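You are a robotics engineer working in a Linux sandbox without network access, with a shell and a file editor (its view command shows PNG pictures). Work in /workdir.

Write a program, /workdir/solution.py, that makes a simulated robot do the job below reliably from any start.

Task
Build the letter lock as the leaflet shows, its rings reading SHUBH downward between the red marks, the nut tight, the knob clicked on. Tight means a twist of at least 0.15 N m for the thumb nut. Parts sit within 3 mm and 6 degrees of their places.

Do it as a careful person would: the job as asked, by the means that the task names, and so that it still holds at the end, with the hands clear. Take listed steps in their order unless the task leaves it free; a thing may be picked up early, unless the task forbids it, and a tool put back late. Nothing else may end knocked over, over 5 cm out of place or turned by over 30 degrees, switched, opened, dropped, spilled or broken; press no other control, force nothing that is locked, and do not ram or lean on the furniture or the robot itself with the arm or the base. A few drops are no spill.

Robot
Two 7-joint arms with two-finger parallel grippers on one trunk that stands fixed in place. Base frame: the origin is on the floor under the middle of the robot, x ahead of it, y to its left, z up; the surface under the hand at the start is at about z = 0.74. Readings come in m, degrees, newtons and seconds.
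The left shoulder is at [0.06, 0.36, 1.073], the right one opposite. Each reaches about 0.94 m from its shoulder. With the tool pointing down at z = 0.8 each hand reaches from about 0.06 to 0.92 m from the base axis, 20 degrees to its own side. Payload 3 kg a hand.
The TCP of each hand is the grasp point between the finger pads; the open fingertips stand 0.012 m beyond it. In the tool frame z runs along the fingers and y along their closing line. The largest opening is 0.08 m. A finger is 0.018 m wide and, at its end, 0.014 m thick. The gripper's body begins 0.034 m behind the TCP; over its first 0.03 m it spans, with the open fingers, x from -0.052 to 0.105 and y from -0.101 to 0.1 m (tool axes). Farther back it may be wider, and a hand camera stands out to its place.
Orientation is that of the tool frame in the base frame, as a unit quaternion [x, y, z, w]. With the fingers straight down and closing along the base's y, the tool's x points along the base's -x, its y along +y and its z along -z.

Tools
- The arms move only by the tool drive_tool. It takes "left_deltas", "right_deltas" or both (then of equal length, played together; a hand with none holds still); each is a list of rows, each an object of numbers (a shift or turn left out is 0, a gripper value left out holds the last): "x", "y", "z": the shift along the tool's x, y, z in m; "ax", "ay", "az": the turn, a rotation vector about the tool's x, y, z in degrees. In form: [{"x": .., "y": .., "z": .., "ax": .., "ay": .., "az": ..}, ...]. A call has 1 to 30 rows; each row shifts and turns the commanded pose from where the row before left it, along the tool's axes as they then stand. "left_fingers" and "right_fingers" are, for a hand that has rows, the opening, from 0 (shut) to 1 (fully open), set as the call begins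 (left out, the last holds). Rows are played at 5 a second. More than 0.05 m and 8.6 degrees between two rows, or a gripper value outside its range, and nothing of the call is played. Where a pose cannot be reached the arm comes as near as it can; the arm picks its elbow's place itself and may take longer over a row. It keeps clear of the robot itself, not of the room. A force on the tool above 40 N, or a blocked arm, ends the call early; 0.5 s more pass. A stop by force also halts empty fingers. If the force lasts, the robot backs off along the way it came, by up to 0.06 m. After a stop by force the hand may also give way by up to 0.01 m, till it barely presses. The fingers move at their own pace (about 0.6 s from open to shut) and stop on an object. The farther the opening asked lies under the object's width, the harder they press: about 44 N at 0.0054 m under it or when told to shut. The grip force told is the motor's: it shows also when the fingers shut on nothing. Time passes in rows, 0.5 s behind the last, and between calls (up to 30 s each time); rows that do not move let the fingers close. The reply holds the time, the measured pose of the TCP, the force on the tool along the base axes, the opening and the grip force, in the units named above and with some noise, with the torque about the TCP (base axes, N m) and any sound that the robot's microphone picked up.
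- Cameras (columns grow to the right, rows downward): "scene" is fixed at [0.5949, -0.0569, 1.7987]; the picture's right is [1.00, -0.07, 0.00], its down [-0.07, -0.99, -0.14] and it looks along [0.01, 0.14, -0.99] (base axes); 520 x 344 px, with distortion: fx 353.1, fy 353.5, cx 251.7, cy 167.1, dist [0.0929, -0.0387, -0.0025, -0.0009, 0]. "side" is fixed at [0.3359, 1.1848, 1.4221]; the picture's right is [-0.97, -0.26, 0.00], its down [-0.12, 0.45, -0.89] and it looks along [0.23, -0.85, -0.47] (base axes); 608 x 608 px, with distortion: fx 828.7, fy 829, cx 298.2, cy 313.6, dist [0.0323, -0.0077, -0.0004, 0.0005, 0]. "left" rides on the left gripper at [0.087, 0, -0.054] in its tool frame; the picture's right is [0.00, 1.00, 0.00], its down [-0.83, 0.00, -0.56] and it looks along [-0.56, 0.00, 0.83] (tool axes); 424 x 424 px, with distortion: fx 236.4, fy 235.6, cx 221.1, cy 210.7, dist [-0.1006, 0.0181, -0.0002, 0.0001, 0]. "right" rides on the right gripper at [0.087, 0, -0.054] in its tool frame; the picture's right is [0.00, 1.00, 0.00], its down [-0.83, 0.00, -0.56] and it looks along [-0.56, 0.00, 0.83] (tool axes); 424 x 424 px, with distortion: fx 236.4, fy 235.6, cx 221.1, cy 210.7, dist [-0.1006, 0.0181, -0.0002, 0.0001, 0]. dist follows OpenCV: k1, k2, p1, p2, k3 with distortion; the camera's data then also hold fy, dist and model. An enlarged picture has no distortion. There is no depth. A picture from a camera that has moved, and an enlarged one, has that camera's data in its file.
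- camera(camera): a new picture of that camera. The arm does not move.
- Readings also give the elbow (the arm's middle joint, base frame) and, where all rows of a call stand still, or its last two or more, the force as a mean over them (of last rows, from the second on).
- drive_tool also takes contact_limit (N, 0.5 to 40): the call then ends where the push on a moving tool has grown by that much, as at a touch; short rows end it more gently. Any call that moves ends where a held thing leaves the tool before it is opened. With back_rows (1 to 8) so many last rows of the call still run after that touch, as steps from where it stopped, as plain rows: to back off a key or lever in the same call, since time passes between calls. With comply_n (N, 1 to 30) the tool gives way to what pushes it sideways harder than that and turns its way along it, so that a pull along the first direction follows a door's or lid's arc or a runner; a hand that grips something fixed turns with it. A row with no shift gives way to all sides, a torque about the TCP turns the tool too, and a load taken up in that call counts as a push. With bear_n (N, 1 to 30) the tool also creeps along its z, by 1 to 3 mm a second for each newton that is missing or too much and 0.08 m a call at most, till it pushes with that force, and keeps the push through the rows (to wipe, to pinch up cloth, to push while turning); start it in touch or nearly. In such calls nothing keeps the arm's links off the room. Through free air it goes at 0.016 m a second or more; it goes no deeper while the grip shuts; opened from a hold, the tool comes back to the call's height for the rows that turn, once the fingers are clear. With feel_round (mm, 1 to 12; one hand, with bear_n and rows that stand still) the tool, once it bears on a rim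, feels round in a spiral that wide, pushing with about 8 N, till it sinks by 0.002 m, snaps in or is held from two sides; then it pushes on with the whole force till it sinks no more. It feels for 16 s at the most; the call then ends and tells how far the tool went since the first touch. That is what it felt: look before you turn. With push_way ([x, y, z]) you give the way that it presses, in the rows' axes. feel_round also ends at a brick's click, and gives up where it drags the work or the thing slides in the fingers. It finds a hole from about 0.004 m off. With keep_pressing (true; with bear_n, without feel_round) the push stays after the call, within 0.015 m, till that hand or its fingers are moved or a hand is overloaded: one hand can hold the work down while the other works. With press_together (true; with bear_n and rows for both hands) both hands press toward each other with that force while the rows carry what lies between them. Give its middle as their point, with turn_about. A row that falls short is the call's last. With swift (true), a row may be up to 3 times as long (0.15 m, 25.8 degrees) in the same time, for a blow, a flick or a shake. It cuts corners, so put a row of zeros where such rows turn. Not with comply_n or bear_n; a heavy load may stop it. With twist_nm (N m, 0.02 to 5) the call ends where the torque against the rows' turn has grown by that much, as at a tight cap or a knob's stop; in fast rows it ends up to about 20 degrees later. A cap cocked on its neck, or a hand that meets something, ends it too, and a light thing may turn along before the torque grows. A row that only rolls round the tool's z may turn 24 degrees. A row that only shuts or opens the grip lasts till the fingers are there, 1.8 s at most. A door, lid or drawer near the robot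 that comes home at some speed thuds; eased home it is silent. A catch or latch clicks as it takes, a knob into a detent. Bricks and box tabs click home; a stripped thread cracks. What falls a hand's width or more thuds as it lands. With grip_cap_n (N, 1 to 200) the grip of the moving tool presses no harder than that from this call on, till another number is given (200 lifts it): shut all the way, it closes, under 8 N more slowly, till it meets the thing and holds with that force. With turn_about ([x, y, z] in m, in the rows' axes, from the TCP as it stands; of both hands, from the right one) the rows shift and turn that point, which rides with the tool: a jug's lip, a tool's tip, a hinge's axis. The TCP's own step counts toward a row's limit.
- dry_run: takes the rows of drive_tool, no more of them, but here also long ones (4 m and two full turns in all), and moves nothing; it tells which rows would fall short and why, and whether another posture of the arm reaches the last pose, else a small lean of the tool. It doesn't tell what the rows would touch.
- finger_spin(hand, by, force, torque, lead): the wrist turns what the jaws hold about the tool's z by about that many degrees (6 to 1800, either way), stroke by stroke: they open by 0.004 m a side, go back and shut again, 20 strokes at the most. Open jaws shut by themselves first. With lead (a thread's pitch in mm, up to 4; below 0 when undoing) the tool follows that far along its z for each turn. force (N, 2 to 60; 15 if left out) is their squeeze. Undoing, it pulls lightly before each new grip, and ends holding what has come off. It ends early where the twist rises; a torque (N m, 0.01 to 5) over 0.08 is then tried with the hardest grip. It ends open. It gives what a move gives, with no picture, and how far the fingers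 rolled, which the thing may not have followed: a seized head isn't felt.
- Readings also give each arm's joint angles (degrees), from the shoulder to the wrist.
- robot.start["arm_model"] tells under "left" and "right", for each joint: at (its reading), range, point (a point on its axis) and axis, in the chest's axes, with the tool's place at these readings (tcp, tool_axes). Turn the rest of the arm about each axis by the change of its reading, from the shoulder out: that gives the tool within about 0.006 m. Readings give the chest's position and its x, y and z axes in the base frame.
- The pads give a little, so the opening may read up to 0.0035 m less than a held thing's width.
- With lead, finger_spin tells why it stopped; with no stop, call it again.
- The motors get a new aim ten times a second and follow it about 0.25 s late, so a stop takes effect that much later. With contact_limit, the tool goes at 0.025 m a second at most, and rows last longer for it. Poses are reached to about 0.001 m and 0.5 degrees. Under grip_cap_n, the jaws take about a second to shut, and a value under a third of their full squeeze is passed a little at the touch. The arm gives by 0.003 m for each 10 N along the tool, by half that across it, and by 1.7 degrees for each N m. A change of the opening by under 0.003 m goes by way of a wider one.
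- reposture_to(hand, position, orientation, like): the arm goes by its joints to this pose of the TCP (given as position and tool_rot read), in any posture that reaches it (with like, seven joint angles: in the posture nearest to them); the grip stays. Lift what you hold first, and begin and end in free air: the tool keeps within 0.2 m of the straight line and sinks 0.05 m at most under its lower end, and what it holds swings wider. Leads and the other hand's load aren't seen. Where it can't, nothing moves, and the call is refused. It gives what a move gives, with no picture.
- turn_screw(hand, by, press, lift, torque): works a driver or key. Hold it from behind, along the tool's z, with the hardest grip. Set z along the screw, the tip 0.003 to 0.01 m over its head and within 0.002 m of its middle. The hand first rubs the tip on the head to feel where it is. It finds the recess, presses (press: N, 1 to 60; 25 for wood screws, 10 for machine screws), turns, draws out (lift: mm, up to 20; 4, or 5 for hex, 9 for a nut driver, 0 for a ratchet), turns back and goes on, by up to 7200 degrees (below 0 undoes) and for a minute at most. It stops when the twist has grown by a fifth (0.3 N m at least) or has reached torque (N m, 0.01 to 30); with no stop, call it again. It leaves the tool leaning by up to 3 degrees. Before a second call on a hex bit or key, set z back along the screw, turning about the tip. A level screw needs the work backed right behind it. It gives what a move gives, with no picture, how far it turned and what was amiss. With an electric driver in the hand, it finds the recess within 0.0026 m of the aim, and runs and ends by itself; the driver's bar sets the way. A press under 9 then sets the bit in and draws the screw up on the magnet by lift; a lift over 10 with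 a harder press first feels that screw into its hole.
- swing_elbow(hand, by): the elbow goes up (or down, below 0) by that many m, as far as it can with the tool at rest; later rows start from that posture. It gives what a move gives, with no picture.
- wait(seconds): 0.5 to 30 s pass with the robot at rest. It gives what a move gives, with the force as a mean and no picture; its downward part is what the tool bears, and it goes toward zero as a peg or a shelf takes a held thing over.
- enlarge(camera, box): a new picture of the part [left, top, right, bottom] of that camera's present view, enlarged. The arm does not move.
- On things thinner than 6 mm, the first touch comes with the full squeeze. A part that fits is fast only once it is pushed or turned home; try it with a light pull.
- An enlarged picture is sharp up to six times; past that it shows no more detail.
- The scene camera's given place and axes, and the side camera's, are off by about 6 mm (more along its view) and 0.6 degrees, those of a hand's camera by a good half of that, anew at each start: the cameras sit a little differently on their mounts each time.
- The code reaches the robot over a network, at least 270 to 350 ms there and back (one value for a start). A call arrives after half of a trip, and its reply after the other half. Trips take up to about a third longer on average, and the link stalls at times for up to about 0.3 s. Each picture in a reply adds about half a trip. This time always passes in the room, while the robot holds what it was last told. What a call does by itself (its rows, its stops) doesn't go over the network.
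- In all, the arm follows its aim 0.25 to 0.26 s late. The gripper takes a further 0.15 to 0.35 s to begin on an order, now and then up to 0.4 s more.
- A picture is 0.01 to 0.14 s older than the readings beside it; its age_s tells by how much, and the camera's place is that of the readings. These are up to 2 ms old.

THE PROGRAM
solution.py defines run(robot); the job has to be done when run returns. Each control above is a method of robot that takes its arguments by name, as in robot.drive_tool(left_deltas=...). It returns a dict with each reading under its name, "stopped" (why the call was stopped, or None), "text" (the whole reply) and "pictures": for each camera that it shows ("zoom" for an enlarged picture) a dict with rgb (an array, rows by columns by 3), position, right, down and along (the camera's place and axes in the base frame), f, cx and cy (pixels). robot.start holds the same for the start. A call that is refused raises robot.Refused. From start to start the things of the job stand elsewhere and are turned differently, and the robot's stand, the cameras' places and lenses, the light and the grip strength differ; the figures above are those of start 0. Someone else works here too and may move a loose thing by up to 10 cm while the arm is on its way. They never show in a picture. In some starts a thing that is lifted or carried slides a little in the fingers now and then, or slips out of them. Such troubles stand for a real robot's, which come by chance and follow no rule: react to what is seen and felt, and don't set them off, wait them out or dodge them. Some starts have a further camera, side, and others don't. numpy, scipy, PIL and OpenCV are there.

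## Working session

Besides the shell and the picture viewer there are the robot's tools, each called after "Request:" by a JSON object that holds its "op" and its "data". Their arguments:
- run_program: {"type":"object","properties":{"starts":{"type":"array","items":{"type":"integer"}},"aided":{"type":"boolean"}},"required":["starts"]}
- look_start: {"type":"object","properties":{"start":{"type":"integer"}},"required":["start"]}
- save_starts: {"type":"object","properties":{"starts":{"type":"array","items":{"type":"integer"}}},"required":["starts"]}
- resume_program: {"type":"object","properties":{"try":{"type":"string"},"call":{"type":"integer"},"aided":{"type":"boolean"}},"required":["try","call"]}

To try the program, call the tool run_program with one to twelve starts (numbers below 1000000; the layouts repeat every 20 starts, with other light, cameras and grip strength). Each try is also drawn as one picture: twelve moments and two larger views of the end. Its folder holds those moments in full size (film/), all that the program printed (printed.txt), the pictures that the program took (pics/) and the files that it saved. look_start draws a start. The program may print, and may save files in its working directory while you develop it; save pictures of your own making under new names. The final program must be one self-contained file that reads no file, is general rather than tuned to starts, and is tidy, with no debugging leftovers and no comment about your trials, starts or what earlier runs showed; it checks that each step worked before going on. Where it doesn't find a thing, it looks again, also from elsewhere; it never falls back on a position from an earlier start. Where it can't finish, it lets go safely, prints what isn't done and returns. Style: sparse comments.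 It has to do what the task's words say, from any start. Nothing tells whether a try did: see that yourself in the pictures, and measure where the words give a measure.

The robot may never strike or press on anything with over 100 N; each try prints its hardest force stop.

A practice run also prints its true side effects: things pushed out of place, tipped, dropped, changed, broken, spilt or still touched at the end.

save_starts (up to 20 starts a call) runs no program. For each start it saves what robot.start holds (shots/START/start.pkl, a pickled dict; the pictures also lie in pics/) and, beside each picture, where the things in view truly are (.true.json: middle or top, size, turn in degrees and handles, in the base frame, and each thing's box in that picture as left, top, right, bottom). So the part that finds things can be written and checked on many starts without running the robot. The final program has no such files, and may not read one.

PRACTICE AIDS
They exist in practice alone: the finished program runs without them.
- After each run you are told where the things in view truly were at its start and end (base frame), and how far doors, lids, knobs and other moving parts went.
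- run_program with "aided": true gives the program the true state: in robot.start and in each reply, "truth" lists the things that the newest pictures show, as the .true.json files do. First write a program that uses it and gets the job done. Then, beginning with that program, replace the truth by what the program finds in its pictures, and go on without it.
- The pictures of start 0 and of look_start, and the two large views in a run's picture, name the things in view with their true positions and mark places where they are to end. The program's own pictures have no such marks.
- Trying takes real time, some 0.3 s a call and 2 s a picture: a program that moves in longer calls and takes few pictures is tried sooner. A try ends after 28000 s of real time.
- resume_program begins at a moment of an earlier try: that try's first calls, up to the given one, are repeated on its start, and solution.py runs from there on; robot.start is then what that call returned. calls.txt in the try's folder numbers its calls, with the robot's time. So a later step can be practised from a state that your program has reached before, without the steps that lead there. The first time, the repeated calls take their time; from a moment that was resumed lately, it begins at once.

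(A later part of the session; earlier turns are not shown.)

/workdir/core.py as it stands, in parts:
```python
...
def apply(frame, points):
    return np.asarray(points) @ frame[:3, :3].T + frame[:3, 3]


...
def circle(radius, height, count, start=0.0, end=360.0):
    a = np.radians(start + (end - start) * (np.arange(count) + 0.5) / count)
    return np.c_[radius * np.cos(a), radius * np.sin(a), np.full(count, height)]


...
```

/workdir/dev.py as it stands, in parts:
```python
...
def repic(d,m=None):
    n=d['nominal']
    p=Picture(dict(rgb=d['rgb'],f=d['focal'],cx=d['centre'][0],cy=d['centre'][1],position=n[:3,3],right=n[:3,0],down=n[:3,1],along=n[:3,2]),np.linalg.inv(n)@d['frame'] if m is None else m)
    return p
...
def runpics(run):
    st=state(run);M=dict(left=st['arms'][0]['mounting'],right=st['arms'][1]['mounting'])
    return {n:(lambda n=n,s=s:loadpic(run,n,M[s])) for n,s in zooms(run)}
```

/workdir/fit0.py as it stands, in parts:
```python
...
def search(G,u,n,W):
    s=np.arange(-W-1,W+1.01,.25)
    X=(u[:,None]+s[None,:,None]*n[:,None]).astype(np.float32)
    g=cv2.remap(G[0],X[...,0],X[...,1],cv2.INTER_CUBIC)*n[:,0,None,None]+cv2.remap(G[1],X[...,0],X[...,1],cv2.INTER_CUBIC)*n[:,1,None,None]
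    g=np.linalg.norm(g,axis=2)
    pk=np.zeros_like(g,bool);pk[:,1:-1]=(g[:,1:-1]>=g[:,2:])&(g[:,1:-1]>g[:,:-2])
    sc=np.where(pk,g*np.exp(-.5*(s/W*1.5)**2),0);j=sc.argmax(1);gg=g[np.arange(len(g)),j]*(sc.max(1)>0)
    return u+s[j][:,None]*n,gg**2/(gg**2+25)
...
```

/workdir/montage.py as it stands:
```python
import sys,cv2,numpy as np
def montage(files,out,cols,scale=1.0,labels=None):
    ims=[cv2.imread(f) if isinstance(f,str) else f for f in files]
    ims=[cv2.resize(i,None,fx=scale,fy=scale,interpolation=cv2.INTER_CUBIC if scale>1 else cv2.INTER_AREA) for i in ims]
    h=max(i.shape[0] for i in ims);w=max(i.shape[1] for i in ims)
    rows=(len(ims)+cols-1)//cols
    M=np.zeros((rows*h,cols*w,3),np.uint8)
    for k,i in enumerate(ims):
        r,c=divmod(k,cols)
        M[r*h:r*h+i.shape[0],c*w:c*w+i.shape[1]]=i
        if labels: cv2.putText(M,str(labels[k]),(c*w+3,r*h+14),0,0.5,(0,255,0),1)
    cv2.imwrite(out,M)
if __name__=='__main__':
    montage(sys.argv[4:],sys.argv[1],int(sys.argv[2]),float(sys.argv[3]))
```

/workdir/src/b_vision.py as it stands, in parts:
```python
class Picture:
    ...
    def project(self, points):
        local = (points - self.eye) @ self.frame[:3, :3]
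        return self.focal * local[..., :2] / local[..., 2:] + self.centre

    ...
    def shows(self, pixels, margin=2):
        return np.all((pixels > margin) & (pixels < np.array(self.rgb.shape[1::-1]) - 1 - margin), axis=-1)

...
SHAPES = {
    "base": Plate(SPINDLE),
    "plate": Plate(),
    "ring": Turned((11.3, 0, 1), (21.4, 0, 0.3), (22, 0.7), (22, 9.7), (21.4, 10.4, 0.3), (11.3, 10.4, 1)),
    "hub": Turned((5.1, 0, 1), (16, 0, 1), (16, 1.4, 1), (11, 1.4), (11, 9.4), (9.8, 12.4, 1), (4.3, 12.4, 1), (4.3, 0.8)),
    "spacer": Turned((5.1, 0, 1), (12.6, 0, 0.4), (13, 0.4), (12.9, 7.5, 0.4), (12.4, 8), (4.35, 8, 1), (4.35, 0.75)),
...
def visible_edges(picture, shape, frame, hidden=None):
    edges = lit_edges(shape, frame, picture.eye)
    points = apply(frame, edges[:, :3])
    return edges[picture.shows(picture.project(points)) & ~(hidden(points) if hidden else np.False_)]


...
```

View /workdir/v/a.png

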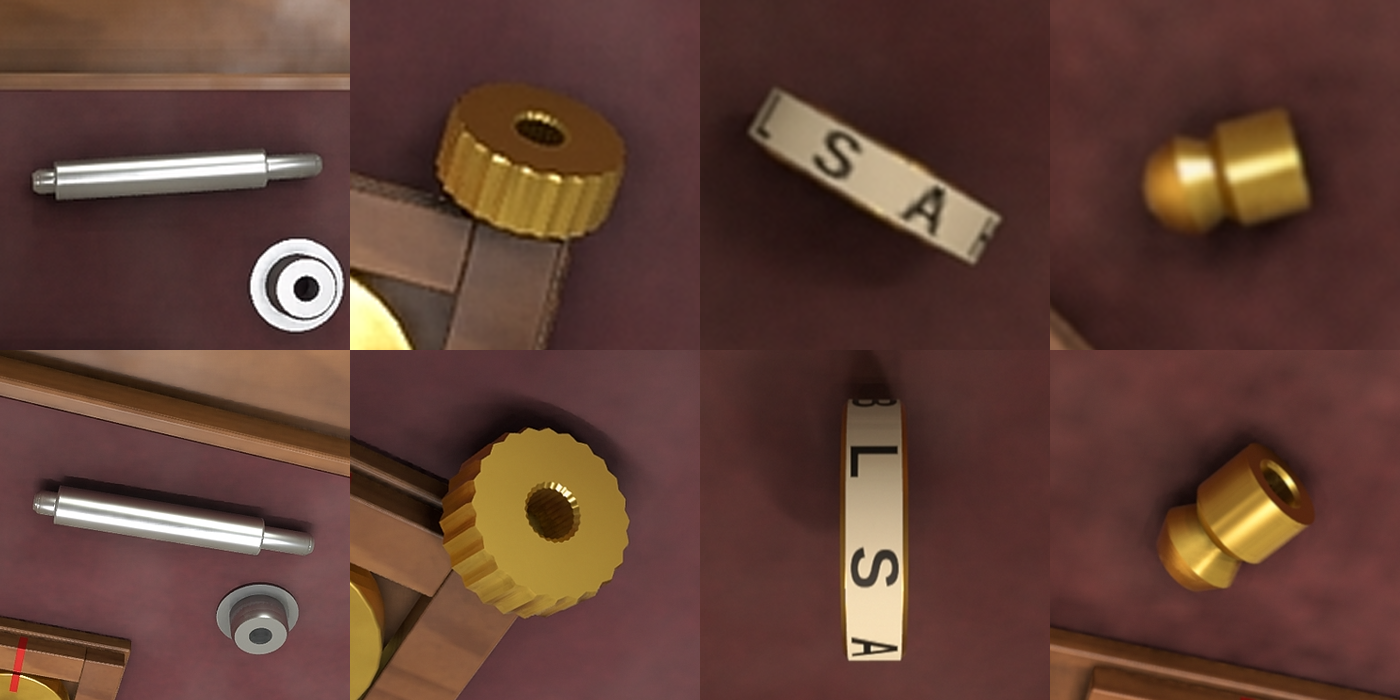

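```bash
cd /workdir && cat > stats.py <<'P'
import sys,re,collections,glob
D=collections.defaultdict(list)
for r in sys.argv[1:]:
    kind=None
    for l in open(r+'/log.txt'):
        w=re.sub(r'\[[^\]]*\]','V',l).split()
        if len(w)<3: continue
        if w[2]=='==': kind=w[5]
        try:
            if w[2] in('seated','hold','tip'): D[w[2],kind].append(float(w[4]))
            if w[2]=='examine': D[w[2],kind].append(float(w[5]))
            if w[2]=='pick': D[w[2],kind].append(float(w[8]))
            if w[2]=='read': D['read','ring'].append(float(w[3]))
            if w[2]=='letter': D['letter','ring'].append(-abs(float(w[3])))
        except Exception as e: pass
for a in ('examine','pick','hold','tip','seated','read','letter'):
    print(a,' | '.join(f"{k[1]} "+' '.join(f'{x:.2f}'.replace('0.','.',1) for x in sorted(v)[:3])+f' ~{sorted(v)[len(v)//2]:.2f}' for k,v in D.items() if k[0]==a))
P
python3 stats.py runs/012_*; grep -m3 'map\|examine bar' runs/013_start14/log.txt | cut -c1-250; grep 'examine bar' runs/013_start14/log.txt; for r in runs/008_start0 runs/009_start0 runs/007_start19 runs/012_start{2,4,5,6,7,9}; do echo $r $(grep 'examine spacer' $r/log.txt | head -1); done; python3 - <<'P'
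import glob,re,cv2,numpy as np
ims=[]
def get(r,pat,i=0):
    L=[l for l in open(r+'/log.txt') if re.search(pat,l)]
    if len(L)<=i: return np.zeros((300,300,3),np.uint8)
    return cv2.resize(cv2.imread(sorted(glob.glob(f'{r}/fit_{int(L[i].split()[0]):04d}_*.jpg'))[0]),(300,300))
a=[get('runs/013_start14','examine bar',i) for i in range(2)]+[get('runs/012_start4','SLID'),get('runs/012_start6','SLID'),get('runs/012_start9','SLID')]
cv2.imwrite('v/m.png',np.hstack(a))
P
```

```text
examine hub .90 .90 .91 ~0.96 | ring .73 .73 .74 ~0.79 | spacer .81 .81 .82 ~0.86 | bar .53 .59 .60 ~0.60 | plate .66 .76 .77 ~0.77 | nut .54 .55 .57 ~0.57 | knob .71 .76 .76 ~0.76
pick hub .03 .90 .93 ~0.97 | ring .02 .57 .58 ~0.69 | spacer .02 .85 .88 ~0.90 | bar .51 .57 .60 ~0.61 | plate .49 .61 .61 ~0.64 | nut .54 .54 .55 ~0.55 | knob .79 .79 .80 ~0.80
hold hub .52 .60 .63 ~0.74 | ring .45 .58 .58 ~0.66 | spacer .60 .62 .66 ~0.69 | bar .29 .33 .49 ~0.52 | plate .28 .36 .59 ~0.59 | nut .33 .34 .40 ~0.40 | knob .48 .51 .57 ~0.57
tip hub .53 .59 .61 ~0.82 | ring .73 .77 .77 ~0.89 | spacer .52 .60 .61 ~0.63 | nut .54 .56 .57 ~0.57 | knob .50 .55 .55 ~0.55
seated hub .06 .10 .67 ~0.75 | ring .17 .17 .19 ~0.67 | spacer .14 .14 .15 ~0.59 | bar .48 .51 .56 ~0.61 | plate .04 .09 .09 ~0.64 | nut .51 .52 .54 ~0.54 | knob .71 .76 .76 ~0.76
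read ring .89 .90 .90 ~0.94
letter ring -.90 -.80 -.75 ~-0.24
  23   50.4 map [('hub', 0.61), ('hub', 0.63), ('hub', 0.7), ('hub', 0.82), ('hub', 0.82), ('ring', 0.69), ('ring', 0.78), ('ring', 0.81), ('ring', 0.85), ('ring', 0.86)]
  52  113.6 map [('bar', 0.65), ('hub', 0.6), ('hub', 0.61), ('hub', 0.69), ('hub', 0.82), ('hub', 0.82), ('knob', 0.58), ('nut', 0.74), ('plate', 0.7), ('plate', 0.73), ('ring', 0.67), ('ring', 0.78), ('ring', 0.81), ('ring', 0.86), ('ring', 0.87), 
  61  154.3 examine bar [ 783.8 -152.2  763.8] 0.46
  61  154.3 examine bar [ 783.8 -152.2  763.8] 0.46
  91  245.4 examine bar [ 783.6 -152.3  763.9] 0.48
 121  333.1 examine bar [ 783.6 -152.1  763.9] 0.49
runs/008_start0
runs/009_start0
runs/007_start19
runs/012_start2 390 929.1 examine spacer [772.1 178.7 758.3] 0.91
runs/012_start4 410 982.7 examine spacer [603.4 142. 758.2] 0.86
runs/012_start5 413 1007.7 examine spacer [776.2 173. 757.9] 0.93
runs/012_start6 415 981.5 examine spacer [772.2 -27. 758.6] 0.90
runs/012_start7 394 941.5 examine spacer [762. 357.3 758.1] 0.89
runs/012_start9 408 974.8 examine spacer [775.7 194.4 758.2] 0.92grep: runs/007_start19/log.txt: No such file or directory
```

View /workdir/v/m.png

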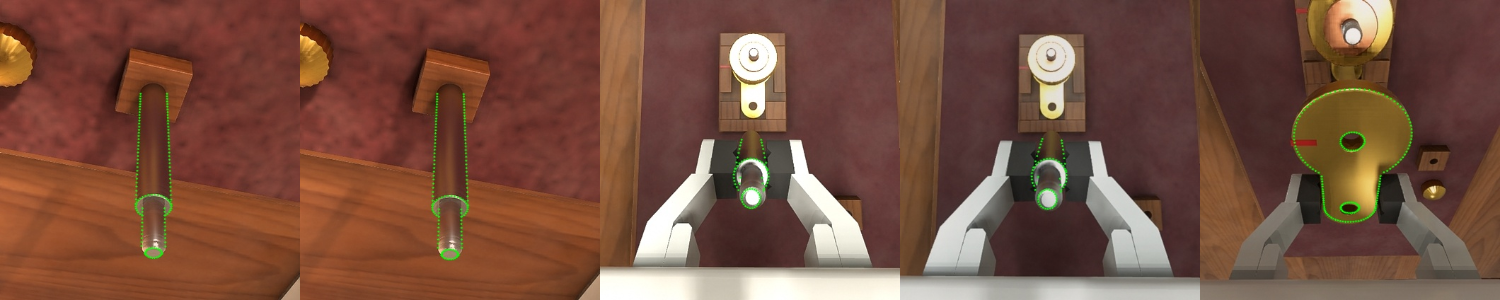

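```bash
cd /workdir && python3 - <<'P'
from dev import *
import re
def crop(p,c,half,items=(),S=400):
    x,y=p.project(np.array(c)); s=half*p.focal/np.linalg.norm(p.eye-c); k=S/2/s
    im=cv2.warpAffine(p.rgb[...,::-1],np.float32([[k,0,S/2-x*k],[0,k,S/2-y*k]]),(S,S),flags=cv2.INTER_CUBIC)
    for sh,f in items:
        for q in p.project(apply(f,visible_edges(p,sh,f)[:,:3])): cv2.circle(im,tuple(np.round(((q-[x,y])*k+S/2)*4).astype(int)),4,(0,255,0),-1,cv2.LINE_AA,2)
    return im
def fit(r,pat,i=0):
    L=[l for l in open(r+'/log.txt') if re.search(pat,l)]
    d,f=pickle.load(open(f'{r}/fit_{int(L[i].split()[0]):04d}.pkl','rb')); return repic(d),f[0]
ims=[]
p,f=fit('runs/012_start4','SLID'); ims.append(crop(p,f[:3,3]+[0,0,.088],.014))
p,f=fit('runs/013_start14','examine bar'); ims.append(crop(p,f[:3,3]+[0,0,.086],.014,[(SHAPES['bar'],f)]))
p,f=fit('runs/012_start4','examine spacer'); ims.append(crop(p,f[:3,3]+[0,0,.006],.016,[(SHAPES['spacer'],f)]))
p,f=fit('runs/012_start4','examine nut'); ims.append(crop(p,f[:3,3]+[0,0,.009],.019,[(SHAPES['nut'],f)]))
row2=[]
for run,c in (('runs/009_start0',[.464,.38,.746]),('runs/008_start0',[.464,.38,.746])):
    R=runpics(run); best=[]
    for n in R:
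        p=R[n]()
        if p.shows(p.project(np.array(c)),30) and (np.array(c)-p.eye)@p.frame[:3,2]>0: best.append((np.linalg.norm(p.eye-c),n))
    print(run,sorted(best)[:3])
    if best: row2.append(crop(R[min(best)[1]](),np.array(c),.016))
d=pickle.load(open('runs/013_start10/drop_00.pkl','rb'));row2.append(crop(repic(d['pics'][2]),np.array([.524,.106,.765]),.052))
p,f=fit('runs/012_start4','examine knob'); row2.append(crop(p,f[:3,3]+[0,0,.013],.017,[(SHAPES['knob'],f)]))
while len(row2)<4: row2.append(row2[0]*0)
cv2.imwrite('v/m.png',np.vstack([np.hstack(ims),np.hstack(row2)]))
P
```

```text
runs/009_start0 [(np.float64(0.3472533652062416), 237), (np.float64(0.35651131816170745), 167), (np.float64(0.36871553367729687), 5)]
runs/008_start0 [(np.float64(0.3682757697533041), 5)]
```

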